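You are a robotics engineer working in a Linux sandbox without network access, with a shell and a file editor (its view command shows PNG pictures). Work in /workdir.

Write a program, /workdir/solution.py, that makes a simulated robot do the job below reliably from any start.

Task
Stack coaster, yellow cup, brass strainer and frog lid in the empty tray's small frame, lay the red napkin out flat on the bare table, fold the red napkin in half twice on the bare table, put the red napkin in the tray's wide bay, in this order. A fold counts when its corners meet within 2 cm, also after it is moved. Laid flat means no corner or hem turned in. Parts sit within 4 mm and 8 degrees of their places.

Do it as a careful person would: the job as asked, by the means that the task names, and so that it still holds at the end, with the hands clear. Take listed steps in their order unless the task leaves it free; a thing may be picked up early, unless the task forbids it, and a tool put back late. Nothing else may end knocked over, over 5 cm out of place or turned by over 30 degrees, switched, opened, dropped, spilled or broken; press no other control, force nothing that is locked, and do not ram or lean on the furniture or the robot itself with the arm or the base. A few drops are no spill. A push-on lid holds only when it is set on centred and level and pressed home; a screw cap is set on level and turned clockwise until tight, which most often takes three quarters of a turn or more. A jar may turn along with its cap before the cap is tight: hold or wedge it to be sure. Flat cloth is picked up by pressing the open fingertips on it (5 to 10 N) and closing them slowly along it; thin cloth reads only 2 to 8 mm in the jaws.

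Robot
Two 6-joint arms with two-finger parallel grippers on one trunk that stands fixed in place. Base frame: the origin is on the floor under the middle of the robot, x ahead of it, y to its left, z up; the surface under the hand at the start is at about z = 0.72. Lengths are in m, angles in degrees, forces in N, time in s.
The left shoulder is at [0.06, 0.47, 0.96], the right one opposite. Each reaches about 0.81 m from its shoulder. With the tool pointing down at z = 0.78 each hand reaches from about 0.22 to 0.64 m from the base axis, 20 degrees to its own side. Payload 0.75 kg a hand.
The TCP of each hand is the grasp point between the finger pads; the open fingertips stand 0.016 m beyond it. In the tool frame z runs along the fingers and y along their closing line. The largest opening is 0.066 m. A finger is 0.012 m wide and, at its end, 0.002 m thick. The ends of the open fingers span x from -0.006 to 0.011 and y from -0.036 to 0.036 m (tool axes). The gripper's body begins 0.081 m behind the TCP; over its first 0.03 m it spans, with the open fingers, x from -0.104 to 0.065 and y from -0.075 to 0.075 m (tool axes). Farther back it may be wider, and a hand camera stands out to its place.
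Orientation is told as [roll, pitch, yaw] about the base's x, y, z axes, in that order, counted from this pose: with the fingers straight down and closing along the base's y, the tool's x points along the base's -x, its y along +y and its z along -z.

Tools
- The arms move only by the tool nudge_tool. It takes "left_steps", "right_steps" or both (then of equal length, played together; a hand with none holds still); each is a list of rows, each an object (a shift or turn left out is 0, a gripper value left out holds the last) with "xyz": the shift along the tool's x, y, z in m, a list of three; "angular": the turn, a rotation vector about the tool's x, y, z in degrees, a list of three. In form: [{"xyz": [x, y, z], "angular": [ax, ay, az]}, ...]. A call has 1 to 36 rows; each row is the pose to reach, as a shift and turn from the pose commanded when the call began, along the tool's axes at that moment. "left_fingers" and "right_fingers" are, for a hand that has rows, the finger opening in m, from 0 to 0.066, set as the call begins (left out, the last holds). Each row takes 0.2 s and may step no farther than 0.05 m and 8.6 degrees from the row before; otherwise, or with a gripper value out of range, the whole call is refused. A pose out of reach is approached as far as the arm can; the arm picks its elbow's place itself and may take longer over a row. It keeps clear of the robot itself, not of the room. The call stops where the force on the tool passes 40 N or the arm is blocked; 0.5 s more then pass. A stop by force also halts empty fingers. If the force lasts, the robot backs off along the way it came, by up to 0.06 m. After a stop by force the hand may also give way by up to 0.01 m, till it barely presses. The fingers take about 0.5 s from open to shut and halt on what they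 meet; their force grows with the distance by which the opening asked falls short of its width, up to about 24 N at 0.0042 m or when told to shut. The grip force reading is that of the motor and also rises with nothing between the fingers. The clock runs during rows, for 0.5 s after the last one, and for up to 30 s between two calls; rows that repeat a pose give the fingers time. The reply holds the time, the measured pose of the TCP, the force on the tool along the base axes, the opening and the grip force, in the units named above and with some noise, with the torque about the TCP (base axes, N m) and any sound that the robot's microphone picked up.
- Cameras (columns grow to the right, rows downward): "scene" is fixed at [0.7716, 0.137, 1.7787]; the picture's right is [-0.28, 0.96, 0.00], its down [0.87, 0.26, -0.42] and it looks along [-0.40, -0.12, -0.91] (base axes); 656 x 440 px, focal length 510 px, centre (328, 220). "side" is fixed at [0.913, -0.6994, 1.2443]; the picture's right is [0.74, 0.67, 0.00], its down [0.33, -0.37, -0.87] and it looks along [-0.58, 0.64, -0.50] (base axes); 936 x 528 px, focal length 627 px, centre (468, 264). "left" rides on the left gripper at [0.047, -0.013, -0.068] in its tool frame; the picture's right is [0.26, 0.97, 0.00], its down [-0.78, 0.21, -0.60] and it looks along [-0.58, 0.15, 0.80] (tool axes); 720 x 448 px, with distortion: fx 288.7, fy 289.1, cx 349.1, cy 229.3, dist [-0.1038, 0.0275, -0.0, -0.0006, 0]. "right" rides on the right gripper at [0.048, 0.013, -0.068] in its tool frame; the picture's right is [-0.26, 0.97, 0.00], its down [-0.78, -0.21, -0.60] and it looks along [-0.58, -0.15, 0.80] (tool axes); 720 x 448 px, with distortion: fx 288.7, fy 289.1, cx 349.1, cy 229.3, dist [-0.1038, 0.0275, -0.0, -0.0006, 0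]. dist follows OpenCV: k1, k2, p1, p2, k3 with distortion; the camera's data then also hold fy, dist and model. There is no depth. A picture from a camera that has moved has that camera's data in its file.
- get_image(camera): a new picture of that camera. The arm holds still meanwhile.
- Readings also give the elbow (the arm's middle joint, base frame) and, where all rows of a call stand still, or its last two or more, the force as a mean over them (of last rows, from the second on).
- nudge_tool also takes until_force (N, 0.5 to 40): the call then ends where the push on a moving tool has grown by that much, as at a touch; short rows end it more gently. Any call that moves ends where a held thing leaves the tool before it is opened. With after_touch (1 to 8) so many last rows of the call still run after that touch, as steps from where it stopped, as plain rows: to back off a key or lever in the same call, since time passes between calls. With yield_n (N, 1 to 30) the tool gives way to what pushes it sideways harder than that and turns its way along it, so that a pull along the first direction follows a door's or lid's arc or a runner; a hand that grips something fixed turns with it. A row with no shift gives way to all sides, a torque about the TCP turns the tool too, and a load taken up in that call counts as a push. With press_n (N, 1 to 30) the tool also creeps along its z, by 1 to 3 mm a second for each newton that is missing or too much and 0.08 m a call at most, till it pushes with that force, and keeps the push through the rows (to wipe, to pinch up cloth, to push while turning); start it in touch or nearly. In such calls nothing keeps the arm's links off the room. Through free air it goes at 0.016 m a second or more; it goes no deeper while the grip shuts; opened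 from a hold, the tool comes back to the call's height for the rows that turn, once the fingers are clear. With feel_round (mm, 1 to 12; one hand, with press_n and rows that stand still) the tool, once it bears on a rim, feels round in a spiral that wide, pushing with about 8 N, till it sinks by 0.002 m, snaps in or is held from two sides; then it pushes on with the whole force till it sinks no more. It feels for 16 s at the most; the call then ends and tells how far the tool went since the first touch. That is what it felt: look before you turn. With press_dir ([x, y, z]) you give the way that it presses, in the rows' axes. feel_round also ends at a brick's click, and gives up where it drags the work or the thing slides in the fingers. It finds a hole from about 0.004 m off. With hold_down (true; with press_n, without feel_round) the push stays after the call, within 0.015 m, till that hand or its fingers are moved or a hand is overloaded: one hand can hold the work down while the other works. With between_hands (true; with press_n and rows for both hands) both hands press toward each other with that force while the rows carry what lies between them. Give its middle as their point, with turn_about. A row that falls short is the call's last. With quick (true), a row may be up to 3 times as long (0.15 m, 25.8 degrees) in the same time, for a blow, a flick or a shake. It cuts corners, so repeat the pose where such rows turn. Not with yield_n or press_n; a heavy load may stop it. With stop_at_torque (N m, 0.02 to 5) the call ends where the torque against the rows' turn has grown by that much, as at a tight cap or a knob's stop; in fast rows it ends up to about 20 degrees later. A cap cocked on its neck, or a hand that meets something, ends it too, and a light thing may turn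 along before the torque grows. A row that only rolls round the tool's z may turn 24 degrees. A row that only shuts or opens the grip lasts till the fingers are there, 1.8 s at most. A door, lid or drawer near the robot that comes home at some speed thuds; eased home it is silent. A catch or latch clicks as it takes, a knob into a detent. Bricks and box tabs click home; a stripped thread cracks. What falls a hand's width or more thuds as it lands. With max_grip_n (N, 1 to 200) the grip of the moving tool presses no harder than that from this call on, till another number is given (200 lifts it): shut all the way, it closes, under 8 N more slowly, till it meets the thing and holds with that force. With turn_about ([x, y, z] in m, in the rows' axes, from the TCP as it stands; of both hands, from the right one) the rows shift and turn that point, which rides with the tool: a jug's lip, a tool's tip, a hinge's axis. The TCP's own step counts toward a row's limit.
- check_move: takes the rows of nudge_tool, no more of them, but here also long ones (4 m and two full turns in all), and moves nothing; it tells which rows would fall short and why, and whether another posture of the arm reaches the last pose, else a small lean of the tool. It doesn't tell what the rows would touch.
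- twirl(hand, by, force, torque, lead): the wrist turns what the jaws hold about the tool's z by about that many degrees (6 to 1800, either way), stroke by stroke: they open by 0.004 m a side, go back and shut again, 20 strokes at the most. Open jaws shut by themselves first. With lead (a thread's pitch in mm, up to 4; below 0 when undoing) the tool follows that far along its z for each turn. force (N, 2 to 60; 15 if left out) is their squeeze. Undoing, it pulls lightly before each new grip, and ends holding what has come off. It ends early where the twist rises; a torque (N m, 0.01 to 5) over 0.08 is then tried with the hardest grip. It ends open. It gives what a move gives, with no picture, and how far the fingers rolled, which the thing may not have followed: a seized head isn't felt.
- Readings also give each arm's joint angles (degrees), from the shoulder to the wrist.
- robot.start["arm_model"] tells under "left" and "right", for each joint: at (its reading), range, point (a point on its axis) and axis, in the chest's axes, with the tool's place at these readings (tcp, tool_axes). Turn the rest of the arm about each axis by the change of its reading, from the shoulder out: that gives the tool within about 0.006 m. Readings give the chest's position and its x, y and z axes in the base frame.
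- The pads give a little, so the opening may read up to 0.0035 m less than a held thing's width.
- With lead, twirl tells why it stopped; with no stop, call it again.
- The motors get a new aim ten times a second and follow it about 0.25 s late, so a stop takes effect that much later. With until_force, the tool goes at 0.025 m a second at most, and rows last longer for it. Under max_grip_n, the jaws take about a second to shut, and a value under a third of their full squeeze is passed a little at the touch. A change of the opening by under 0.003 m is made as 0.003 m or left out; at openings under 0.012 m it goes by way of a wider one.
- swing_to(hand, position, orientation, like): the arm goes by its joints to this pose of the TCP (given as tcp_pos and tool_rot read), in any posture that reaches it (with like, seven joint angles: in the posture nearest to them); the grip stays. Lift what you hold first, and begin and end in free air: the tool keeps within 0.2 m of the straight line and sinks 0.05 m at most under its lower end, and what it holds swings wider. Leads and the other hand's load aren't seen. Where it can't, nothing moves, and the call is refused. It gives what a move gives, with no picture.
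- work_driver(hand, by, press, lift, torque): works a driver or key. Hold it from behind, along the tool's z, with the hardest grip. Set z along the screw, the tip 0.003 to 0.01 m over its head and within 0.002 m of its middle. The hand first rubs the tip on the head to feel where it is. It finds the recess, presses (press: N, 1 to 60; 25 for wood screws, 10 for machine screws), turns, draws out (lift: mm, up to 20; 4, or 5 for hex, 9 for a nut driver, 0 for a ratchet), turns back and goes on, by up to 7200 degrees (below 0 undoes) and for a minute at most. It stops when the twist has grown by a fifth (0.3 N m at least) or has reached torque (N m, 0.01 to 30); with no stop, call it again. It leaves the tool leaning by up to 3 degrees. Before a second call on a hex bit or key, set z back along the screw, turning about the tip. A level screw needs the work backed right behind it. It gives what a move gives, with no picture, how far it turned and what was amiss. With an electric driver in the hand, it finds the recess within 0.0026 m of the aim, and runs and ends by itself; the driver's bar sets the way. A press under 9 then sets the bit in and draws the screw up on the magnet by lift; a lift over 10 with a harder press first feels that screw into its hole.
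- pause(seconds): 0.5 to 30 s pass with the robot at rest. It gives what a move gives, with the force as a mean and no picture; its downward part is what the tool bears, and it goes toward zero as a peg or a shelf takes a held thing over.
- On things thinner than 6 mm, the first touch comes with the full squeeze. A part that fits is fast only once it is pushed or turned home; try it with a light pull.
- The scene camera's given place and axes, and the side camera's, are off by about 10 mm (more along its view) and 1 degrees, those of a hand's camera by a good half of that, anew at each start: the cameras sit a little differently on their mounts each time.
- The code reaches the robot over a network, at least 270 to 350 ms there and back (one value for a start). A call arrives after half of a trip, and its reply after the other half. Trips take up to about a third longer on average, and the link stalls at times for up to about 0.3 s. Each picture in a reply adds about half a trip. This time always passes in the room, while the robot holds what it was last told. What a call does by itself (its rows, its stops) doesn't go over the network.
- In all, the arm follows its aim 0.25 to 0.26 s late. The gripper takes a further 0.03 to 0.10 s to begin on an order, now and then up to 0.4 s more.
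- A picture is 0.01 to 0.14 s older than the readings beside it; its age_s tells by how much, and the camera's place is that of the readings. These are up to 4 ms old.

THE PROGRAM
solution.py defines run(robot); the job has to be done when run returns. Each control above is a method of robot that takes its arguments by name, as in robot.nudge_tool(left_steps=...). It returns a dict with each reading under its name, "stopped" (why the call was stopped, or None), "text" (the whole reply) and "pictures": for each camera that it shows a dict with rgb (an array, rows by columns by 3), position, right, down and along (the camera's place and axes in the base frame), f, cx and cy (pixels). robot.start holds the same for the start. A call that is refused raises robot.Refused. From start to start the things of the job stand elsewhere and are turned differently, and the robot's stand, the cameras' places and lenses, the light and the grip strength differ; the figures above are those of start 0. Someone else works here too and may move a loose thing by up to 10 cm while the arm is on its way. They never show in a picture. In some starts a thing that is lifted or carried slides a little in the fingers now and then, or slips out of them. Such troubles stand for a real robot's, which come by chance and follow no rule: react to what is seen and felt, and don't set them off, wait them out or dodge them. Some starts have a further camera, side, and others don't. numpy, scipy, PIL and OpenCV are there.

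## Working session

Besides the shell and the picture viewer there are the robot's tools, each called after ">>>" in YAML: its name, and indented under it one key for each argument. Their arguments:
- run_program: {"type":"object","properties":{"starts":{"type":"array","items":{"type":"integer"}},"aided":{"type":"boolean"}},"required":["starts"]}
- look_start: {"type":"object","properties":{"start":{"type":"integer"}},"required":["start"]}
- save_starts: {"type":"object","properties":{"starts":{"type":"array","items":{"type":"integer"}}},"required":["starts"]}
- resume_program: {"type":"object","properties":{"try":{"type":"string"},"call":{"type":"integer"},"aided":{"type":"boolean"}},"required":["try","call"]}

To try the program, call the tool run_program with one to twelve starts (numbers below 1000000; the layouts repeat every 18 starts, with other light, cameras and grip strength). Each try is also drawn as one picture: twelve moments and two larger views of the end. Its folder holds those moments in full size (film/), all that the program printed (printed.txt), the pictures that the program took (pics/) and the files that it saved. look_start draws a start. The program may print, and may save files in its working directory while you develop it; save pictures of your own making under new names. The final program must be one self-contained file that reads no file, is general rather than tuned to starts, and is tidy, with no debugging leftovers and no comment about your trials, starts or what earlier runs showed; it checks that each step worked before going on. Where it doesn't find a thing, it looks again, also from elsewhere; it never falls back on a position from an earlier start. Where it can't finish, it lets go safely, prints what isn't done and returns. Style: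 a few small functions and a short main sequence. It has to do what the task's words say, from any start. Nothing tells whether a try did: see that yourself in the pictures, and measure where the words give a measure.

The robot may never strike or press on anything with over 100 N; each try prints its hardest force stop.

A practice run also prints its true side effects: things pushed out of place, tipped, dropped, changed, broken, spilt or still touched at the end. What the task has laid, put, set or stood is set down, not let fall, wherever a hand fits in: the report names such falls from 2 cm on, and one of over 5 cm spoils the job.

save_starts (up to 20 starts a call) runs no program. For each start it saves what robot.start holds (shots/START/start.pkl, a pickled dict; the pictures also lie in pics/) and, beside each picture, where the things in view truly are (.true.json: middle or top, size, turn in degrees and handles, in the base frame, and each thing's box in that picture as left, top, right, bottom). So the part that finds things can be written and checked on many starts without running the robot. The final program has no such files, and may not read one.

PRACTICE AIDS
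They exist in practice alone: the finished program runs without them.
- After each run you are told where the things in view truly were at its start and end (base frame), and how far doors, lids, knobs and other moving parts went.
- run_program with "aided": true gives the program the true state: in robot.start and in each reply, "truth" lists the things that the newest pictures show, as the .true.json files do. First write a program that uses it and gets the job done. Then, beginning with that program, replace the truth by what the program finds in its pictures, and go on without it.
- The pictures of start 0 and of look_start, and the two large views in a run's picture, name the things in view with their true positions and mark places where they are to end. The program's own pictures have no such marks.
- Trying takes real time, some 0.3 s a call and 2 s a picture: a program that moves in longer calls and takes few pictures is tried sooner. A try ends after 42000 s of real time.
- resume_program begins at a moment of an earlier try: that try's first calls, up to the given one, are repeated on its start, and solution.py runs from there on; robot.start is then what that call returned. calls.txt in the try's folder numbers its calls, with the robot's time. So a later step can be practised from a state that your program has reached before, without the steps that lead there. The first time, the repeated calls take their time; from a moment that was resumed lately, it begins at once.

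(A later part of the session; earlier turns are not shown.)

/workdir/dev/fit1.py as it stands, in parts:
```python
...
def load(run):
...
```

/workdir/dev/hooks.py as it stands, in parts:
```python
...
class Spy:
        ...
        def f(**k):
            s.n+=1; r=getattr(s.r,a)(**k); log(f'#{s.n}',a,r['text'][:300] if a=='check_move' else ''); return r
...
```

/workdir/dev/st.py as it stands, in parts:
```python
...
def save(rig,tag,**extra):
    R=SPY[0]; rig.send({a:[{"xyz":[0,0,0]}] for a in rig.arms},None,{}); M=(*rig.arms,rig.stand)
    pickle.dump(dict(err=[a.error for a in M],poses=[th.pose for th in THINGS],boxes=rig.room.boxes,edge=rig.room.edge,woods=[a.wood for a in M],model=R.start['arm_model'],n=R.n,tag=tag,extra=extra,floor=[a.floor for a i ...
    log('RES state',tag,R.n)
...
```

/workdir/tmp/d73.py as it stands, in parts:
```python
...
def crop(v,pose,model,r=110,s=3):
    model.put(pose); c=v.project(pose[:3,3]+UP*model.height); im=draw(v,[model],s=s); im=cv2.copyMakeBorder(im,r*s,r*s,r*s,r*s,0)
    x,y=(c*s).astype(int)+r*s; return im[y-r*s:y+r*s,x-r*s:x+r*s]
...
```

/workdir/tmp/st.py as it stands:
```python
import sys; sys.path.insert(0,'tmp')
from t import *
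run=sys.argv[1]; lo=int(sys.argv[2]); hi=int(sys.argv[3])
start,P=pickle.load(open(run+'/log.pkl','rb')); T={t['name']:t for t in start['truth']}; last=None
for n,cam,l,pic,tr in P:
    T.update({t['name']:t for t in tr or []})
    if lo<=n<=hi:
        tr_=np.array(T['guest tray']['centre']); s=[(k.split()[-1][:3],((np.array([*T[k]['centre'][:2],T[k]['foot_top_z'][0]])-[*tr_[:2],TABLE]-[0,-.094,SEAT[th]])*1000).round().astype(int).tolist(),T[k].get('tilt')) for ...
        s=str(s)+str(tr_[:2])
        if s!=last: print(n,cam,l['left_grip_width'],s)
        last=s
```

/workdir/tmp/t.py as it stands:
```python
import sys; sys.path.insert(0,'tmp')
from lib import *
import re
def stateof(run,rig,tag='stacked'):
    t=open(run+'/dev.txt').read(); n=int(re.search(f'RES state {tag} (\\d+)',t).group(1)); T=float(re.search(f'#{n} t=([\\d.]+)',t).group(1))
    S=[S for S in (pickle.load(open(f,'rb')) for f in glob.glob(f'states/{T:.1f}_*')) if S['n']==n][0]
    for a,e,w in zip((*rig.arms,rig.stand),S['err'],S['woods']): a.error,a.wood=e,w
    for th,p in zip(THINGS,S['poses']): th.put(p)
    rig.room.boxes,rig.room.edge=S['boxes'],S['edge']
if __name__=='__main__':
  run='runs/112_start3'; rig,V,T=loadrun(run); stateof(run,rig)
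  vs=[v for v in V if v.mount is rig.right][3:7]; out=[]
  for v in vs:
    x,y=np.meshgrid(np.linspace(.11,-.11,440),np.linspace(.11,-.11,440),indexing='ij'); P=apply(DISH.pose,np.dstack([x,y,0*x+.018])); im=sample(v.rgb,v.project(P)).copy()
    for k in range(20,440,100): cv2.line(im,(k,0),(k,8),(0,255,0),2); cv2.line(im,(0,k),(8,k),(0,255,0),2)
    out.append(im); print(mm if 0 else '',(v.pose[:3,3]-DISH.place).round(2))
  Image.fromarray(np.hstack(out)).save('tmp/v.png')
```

```bash
cd /workdir; for r in 152 153 154 155 156 157 168 169 170 171 172 209 210; do for d in runs/${r}_*; do echo $d $(stat -c '%y' $d/solution.py | cut -c12-19) $(stat -c '%y' $d/calls.txt | cut -c12-19); done; done; grep -h "pinched" runs/{199,200,201,202,203,204,205,206,207}_*/dev.txt | cut -c1-150; ls runs/210_start86/pics | tail -22
```

```text
runs/152_start53 06:26:40 00:00:00
runs/153_start36 06:28:13 00:00:00
runs/154_start0 06:35:43 00:00:00
runs/155_start53 06:42:48 00:00:00
runs/156_start36 06:49:22 00:00:00
runs/157_start0 06:57:40 00:00:00
runs/168_start77 01:38:16 00:00:00
runs/169_start77 02:06:47 00:00:00
runs/170_start77 02:09:52 00:00:00
runs/171_start77 02:11:08 00:00:00
runs/172_start77 02:12:41 00:00:00
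runs/209_start86 13:01:16 00:00:00
runs/210_start86 13:11:26 00:00:00
RES  pinched 0.0023 hd85 t30>6 [-4, 113, 6] seen [-12, 0, 6] moved [[3, -7, 0], [4, -7, 0], [4, -6, 0], [4, -6, 0]]
RES  T pinched [0.0551, 0.0032] hd-19 t45>-111 [-53, 31, 54] [-3, 113, 7] [[-1, 8, 1], [-4, -4, 1], [4, 4, 3], [11, -1, 3]] 15
RES  pinched 0.0025 hd-86 t40>-3 [6, 112, 5] moved [[0, 0, 0], [0, 0, 0]]
RES  pinched 0.002 hd-267 t41>11 [4, 104, 8] moved [[1, -3, 0], [2, -3, 0], [2, -4, 0], [3, -5, -1]]
RES  pinched 0.0027 hd-267 t41>12 [21, 105, 4] moved [[5, -11, 0], [6, -11, 0], [6, -12, 0], [6, -10, 0]]
RES  pinched 0.002 hd-91 t40>-34 [5, 101, 7] moved [[1, -2, -1], [1, -4, -1]]
RES  pinched 0.0022 hd-90 t32>-20 [14, 113, 3] moved [[4, -6, 1], [4, -6, 0]]
RES  pinched 0.0 hd-89 t55>-53 [0, 104, 22] moved [[3, -4, 0], [3, -4, 0]]
RES  pinched 0.0027 hd-90 t37>-19 [1, 106, 7] moved [[0, -1, 0], [-2, 2, -2]]
RES  pinched 0.0077 hd85 t31>7 [39, 109, 2] moved [[3, -5, 0], [2, -4, 2], [-1, 3, 4], [1, -2, 1]]
RES  pinched 0.0018 hd-92 t49>-53 [10, 112, 8] moved [[1, -2, 0], [1, -2, 1]]
RES  pinched 0.0042 hd88 t36>7 [-2, 131, 5] moved [[0, 0, 0], [0, 0, 0], [2, 0, 1], [-2, -2, 6]]
RES  pinched 0.0019 hd-95 t34>-33 [13, 90, 8] moved [[3, -15, 1], [4, -12, 0]]
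RES  pinched 0.0023 hd83 t36>31 [33, 103, 11] moved [[3, -11, 0], [3, -8, -1], [1, -14, -4], [1, -4, 3]]
RES  pinched 0.0023 hd75 t34>15 [34, 113, 7] moved [[1, -1, 0], [1, -1, 0], [0, -1, -1], [-3, 5, 1]]
RES  pinched 0.0023 hd68 t34>9 [29, 105, 8] moved [[2, -6, 0], [3, -6, 0], [3, -7, 0], [-2, 4, 2]]
RES  pinched 0.0019 hd-92 t46>-57 [6, 112, 6] moved [[7, -12, 1], [7, -12, 1]]
RES  pinched 0.0019 hd-261 t36>19 [20, 127, 2] moved [[7, -19, 0], [7, -19, 0], [10, -16, -1], [7, -11, 1]]
RES  pinched 0.0022 hd90 t41>16 [23, 130, 9] moved [[0, 1, 0], [0, 1, -1], [0, 1, 0], [-1, 1, 0]]
RES  pinched 0.0022 hd86 t43>18 [29, 137, 7] moved [[2, -6, 0], [2, -6, 0], [3, -2, 0], [2, -1, 0]]
RES  pinched 0.0037 hd-89 t36>-36 [15, 98, 3] moved [[-1, -9, -1], [1, -7, 0]]
RES  pinched 0.0022 hd-88 t43>-38 [11, 119, 8] moved [[3, -9, -1], [5, -11, 0]]
RES  pinched 0.0026 hd79 t36>27 [45, 112, 8] moved [[2, -17, 0], [3, -16, 1], [33, -12, -14], [24, -16, -13]]
RES  pinched 0.0019 hd-91 t43>-41 [6, 114, 4] moved [[4, -8, 0], [5, -9, 0]]
RES  pinched 0.0017 hd-88 t37>-35 [12, 111, 9] moved [[5, -11, 0], [5, -11, 0]]
RES  pinched 0.0038 hd-264 t37>24 [24, 97, 4] moved [[5, -10, 0], [4, -9, 1], [-1, 1, 1], [-4, 6, 0]]
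RES  pinched 0.006 hd88 t38>23 [31, 92, 3] moved [[2, -4, 0], [2, -4, 0], [1, -5, -1], [-1, -1, 0]]
RES  pinched 0.0026 hd72 t36>-7 [16, 117, 7] moved [[0, 1, 0], [0, 2, 0], [-1, 1, -1], [-2, 2, -1]]
RES  pinched 0.0 hd-89 t45>-29 [16, 106, 4] moved [[1, -3, 0], [1, -2, 0]]
RES  pinched 0.002 hd-95 t45>-36 [21, 110, 2] moved [[-6, 9, 0], [-6, 11, -1]]
RES  pinched 0.0024 hd-94 t45>-34 [17, 100, 3] moved [[-8, 6, -1], [-8, 6, 0]]
RES  pinched 0.0016 hd-88 t43>-38 [11, 120, 12] moved [[3, -10, 0], [4, -10, 0]]
RES  pinched 0.0027 hd-91 t40>-33 [2, 107, 8] moved [[3, -5, 1], [3, -4, 1]]
RES  pinched 0.0 hd-89 t55>-53 [0, 106, 21] moved [[3, -3, 0], [2, -3, 0]]
RES  pinched 0.0017 hd-92 t49>-54 [12, 108, 9] moved [[-5, 7, -1], [4, -9, 0]]
RES  pinched 0.0 hd-84 t58>-52 [-7, 104, 56] moved [[0, 0, 0], [0, 0, 0]]
347_left.json
347_left.png
349_side.json
349_side.png
354_side.json
354_side.png
358_side.json
358_side.png
360_side.json
360_side.png
362_side.json
362_side.png
365_side.json
365_side.png
367_scene.json
367_scene.png
368_scene.json
368_scene.png
369_side.json
369_side.png
370_side.json
370_side.png
```

```bash
cd /workdir; cat tmp/dry3.py; cat tmp/dry.py; cat dev/st.py | head -120
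```

```text
import sys,os; sys.path.insert(0,'tmp')
import lib
from dry import *
class FO:
    def __init__(s,*a): pass
    def squared(s,p,w): return at_height(p,0)
def show(P):
    z=P[:3,2]; return f'hd{heading(P[:3,1])-90:.0f} t{np.degrees(np.arccos(min(1,-z[2]))):.0f}>{heading(z):.0f}'
CUR={}; OUT=[]
def dbg(n,*a):
    if n in('pinched','slide','far','carry'): OUT.append((a[0] if n=='carry' else n)[:3]+' '+CUR['r'].stat()+(str([show(x.pose) for x in CUR['r'].arms]) if os.environ.get('S') else ' '+show(a[1].pose) if n=='pinched' or n=='slide' and not OUT[-1].startswith('sli') else ''))
class FV:
    clear=np.ones((9,9)); project=lambda s,p:[1,1]
Dry.look=lambda s,a=None:FV()
lib.ear_length=lambda v:.03; lib.Outline=FO; lib.DBG=dbg
def rect(x0,x1,y0,y1): return np.array([[x0,y1,TABLE],[x0,y0,TABLE],[x1,y0,TABLE],[x1,y1,TABLE]])
lib.P.update(eval(os.environ.get('P','{}')))
for n in map(int,sys.argv[1:] or range(18)):
    r=CUR['r']=Dry(n); OUT.clear()
    for p in PARTS: p.put(seat(p)); mark(r.room,p)
    try:
        park(r); r.reset(); e=min(draw_ends(r),key=lambda t:t[0])[1]; c=rect(e[0],e[0]+.138,e[1]-.138,e[1]+.138); OUT.append(str(e[:2]))
        class O: corners=lambda:c
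        lib.overview=lambda *a:O
        end=take_end(r,1,.025,.008,.028,0); turn_over(r,end); OUT.append('off '+r.stat()); y=r.right.tip[1]-.008; park(r); OUT.append('\n    y%.3f'%y); r.reset()
        y=min(y,TRAY.place[1]-.285)
        class O:
            corners=lambda:rect(e[0],e[0]+.138,y-.138,y); fills=lambda *a:True
        lib.overview=lambda *a:O; stow(r); OUT.append('off '+r.stat())
    except Trouble as e: OUT.append(str(e)+r.stat())
    print(n,' | '.join(o if os.environ.get('S') else __import__('re').sub(r' \d+/-?\d+/\d+','',o) for o in OUT))
import sys,os; sys.path.insert(0,'tmp')
from lib import *
class Dry(Rig):
    def __init__(s,n):
        Rig.__init__(s,Fake(startof(n))); T=truth(n); s.reset()
        for k,th in NAMES.items():
            th.put(level([*T[k]['centre'][:2],TABLE],wrap(T[k]['yaw']+90,90 if th is DISH else 180)))
        mark(s.room,TRAY,DISH); s.room.edge=TRAY.place[0]-.128; s.room.put('crate',at_height(TRAY.place+[.344,.231,0],.155),[.203,.203,.158])
    def reset(s): s.j4=s.j6=s.miss=s.worst=0; s.j5=99
    def stat(s):
        r=f"{s.j4:.0f}/{s.j5:.0f}/{s.j6:.0f}"+(f" MISS{s.miss*1000:.0f}" if s.miss>.002 else '')+(f" S{s.worst*1000:.0f}" if s.worst>.003 else ''); s.reset(); return r
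    def ease(s,*a,**k):
        e,w=Rig.ease(s,*a,**k)
        if not any(a[1]): return e,w
        s.worst=max(s.worst,w)
        if w>.003 and not k.get('alone') and os.environ.get('V'):
            for i,g in enumerate(e):
                G={**now(s.arms),**g}; P={x:p[None] for x,p in G.items()}; W={x:x.width for x in G}; t=s.room.strain(P,W,G)[0]
                if t.max()>.003:
                    nb=len(Room.RADII); names=['span','near','bend','roll','wedge']+['table']*(nb-6)+[f'{b}{j}' for b in s.room.boxes for j in range(nb)]
                    names=[x.side[0]+':'+n for x in G for n in names]+[f'arms{j}' for j in range(nb)]
                    print('   ',i,len(e),[(names[j],round(t[j]*1000)) for j in np.argsort(-t)[:3]],[(p[:3,3].round(3).tolist(),round(heading(p[:3,1])-90),round(np.degrees(np.arccos(-p[2,2]))),round(heading(p[:3,2]))) for p in G.values()])
        return e,w
    def move(s,*st,speed=.14,grip=None,**k):
        for g in fill([now(st[0]),*st],.02,4):
            for a,p in g.items():
                a.joints,m=a.solve(p,a.joints); d=np.degrees(a.joints); s.miss=max(s.miss,m); s.j4=max(s.j4,abs(d[3])); s.j5=min(s.j5,d[4]); s.j6=max(s.j6,abs(d[5]))
                if grip is not None: a.width=max(grip,.003)
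        return True
    def stay(s,arms,rows=1,grip=None,**k):
        for a in arms:
            if grip is not None: a.width=.053 if k.get('max_grip_n')==22 else max(grip,.003)
    def look(s,arm=None): return None
def still_there(*a): return True
def in_hand(*a): pass
if __name__=='__main__':
  import lib; lib.still_there=still_there; lib.in_hand=in_hand
  for n in map(int,sys.argv[1:] or range(18)):
    r=Dry(n); o=[]
    try:
        park(r); tour(r); o.append('tour '+r.stat()); mark(r.room,*PARTS)
        for p in PARTS:
            del r.room.boxes[p.name]; c,*plan=plan_grip(r,p,p.pose,seat(p))
            if c>=NO_WAY: o.append(p.name[:3]+' NOWAY'); p.put(seat(p))
            else: shift(r,p,seat(p),*plan); o.append(f"{p.name[:3]} {plan[0].side[0]}{plan[1]},{plan[2]:.0f},{plan[3]:.0f} "+r.stat())
            mark(r.room,p)
        park(r); r.reset()
        class O: middle=DISH.place
        lib.overview=lambda *a:O; draw_out(r,lay_site(r.room)); o.append('draw '+r.stat()+str(r.right.tip[:2].round(2)))
    except Trouble as e: o.append(str(e)+r.stat())
    print(n,' | '.join(o))
# ---- states and cloth logging
def skey(r): return f"/workdir/states/{r['t']:.1f}_{r['left_joint angles'][0]:.0f}_{r['right_joint angles'][1]:.0f}.pkl"
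def save(rig,tag,**extra):
    R=SPY[0]; rig.send({a:[{"xyz":[0,0,0]}] for a in rig.arms},None,{}); M=(*rig.arms,rig.stand)
    pickle.dump(dict(err=[a.error for a in M],poses=[th.pose for th in THINGS],boxes=rig.room.boxes,edge=rig.room.edge,woods=[a.wood for a in M],model=R.start['arm_model'],n=R.n,tag=tag,extra=extra,floor=[a.floor for a in rig.arms],play=[a.play for a in rig.arms],sent=[a.sent for a in rig.arms]),open(skey(R.last),'wb'))
    log('RES state',tag,R.n)
def begin(robot,force=None):
    R=Spy(robot); SPY.append(R)
    if R.start['t']<1: return R,Rig(R),None,{}
    import glob
    key=lambda f:np.array([float(x) for x in f.split('/')[-1][:-4].split('_')])
    fs=sorted(glob.glob('/workdir/states/*.pkl'),key=lambda f:np.abs(key(f)-key(skey(R.start))).sum())
    if force: fs=glob.glob(f'/workdir/states/{force}*.pkl')
    log('state file',fs[0],skey(R.start))
    S=pickle.load(open(fs[0],'rb')); R.start=dict(R.start); R.start['arm_model']=S['model']; rig=Rig(R); R.n=S['n']
    for a,e,w in zip((*rig.arms,rig.stand),S['err'],S['woods']): a.error,a.wood=e,w
    for th,p in zip(THINGS,S['poses']): th.put(p)
    for a,p,s in zip(rig.arms,S.get('play',[]),S.get('sent',[])):
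        if not force: a.play,a.sent=p,s
    for a,f in zip(rig.arms,S.get('floor',[])): a.floor=f
    rig.room.boxes,rig.room.edge=S['boxes'],S['edge']
    return R,rig,S['tag'],S['extra']
HAS={}
def tc(pic=True):
    """true corners in the model's frame"""
    R=SPY[0]
    if pic:
        if HAS.get('side',True):
            try: R.get_image(camera='side')
            except Exception: HAS['side']=False; R.n-=0
        if not HAS.get('side',True): R.get_image(camera='scene')
    if 'red napkin' not in R.T: return np.zeros((4,3))
    g=(TRAY.place-tfoot(TRAY))*[1,1,0]
    return np.array(R.T['red napkin']['own_corners'])+np.nan_to_num(g)
def tn(): t=SPY[0].T.get('red napkin',{}); return t.get('lies_open'),t.get('top_z')
def sloc(st,v): v=np.asarray(v); return mm([v@st.along,v@st.across,v[2]])
def nearest(c,p): return int(np.argmin(norm((c-p)[:,:2])))
def wide(c): return int(max(norm(a-b) for a in c for b in c)*1000)
TOPS=[]
def top(view,mid,h=.003,r=.16):
    x,y=np.meshgrid(np.arange(r,-r,-r/150),np.arange(r,-r,-r/150),indexing='ij'); pts=np.dstack([x+mid[0],y+mid[1],0*x+TABLE+h])
    im=sample(view.rgb,view.project(pts)).copy(); TOPS.append(im); cv2.imwrite(f'top{len(TOPS):02d}.png',im[...,::-1])
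```

```bash
cd /workdir; ls runs/210_start86/pics | grep -E "right|left" | grep png | tr '\n' ' '; python3 - <<'E'
from PIL import Image
import glob,numpy as np
F=sorted(glob.glob('runs/210_start86/pics/*.png'))
print([f.split('/')[-1] for f in F if int(f.split('/')[-1].split('_')[0])>315])
E
```

```text
275_left.png 287_right.png 294_right.png 299_right.png 303_right.png 306_right.png 328_right.png 340_left.png 347_left.png ['318_scene.png', '319_side.png', '321_scene.png', '322_scene.png', '323_side.png', '324_scene.png', '325_side.png', '328_right.png', '337_side.png', '340_left.png', '342_side.png', '344_side.png', '346_side.png', '347_left.png', '349_side.png', '354_side.png', '358_side.png', '360_side.png', '362_side.png', '365_side.png', '367_scene.png', '368_scene.png', '369_side.png', '370_side.png']
```

```bash
cd /workdir; python3 - <<'E'
from PIL import Image
import glob,numpy as np,json
d='runs/210_start86/pics/'
c=json.load(open(d+'337_side.json'))
p=np.array([.43,.03,.74])-np.array(c['position']); u=c['cx']+c['f']*(p@c['right'])/(p@c['along']); v=c['cy']+c['f']*(p@c['down'])/(p@c['along'])
b=(int(u-100),int(v-70),int(u+100),int(v+55))
T=[('328_right',(100,40,620,363)),('340_left',(0,0,720,448)),('337_side',b),('342_side',b),('344_side',b),('346_side',b)]
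W=Image.new('RGB',(1500,466*3))
for i,(f,bx) in enumerate(T):
    m=Image.open(d+f+'.png').convert('RGB').crop(bx).resize((750,466),Image.LANCZOS)
    W.paste(Image.fromarray(((np.asarray(m)/255.)**.7*255).astype('uint8')),(i%2*750,i//2*466))
W.save('tmp/v.png')
E
```

```text
(no output)
```

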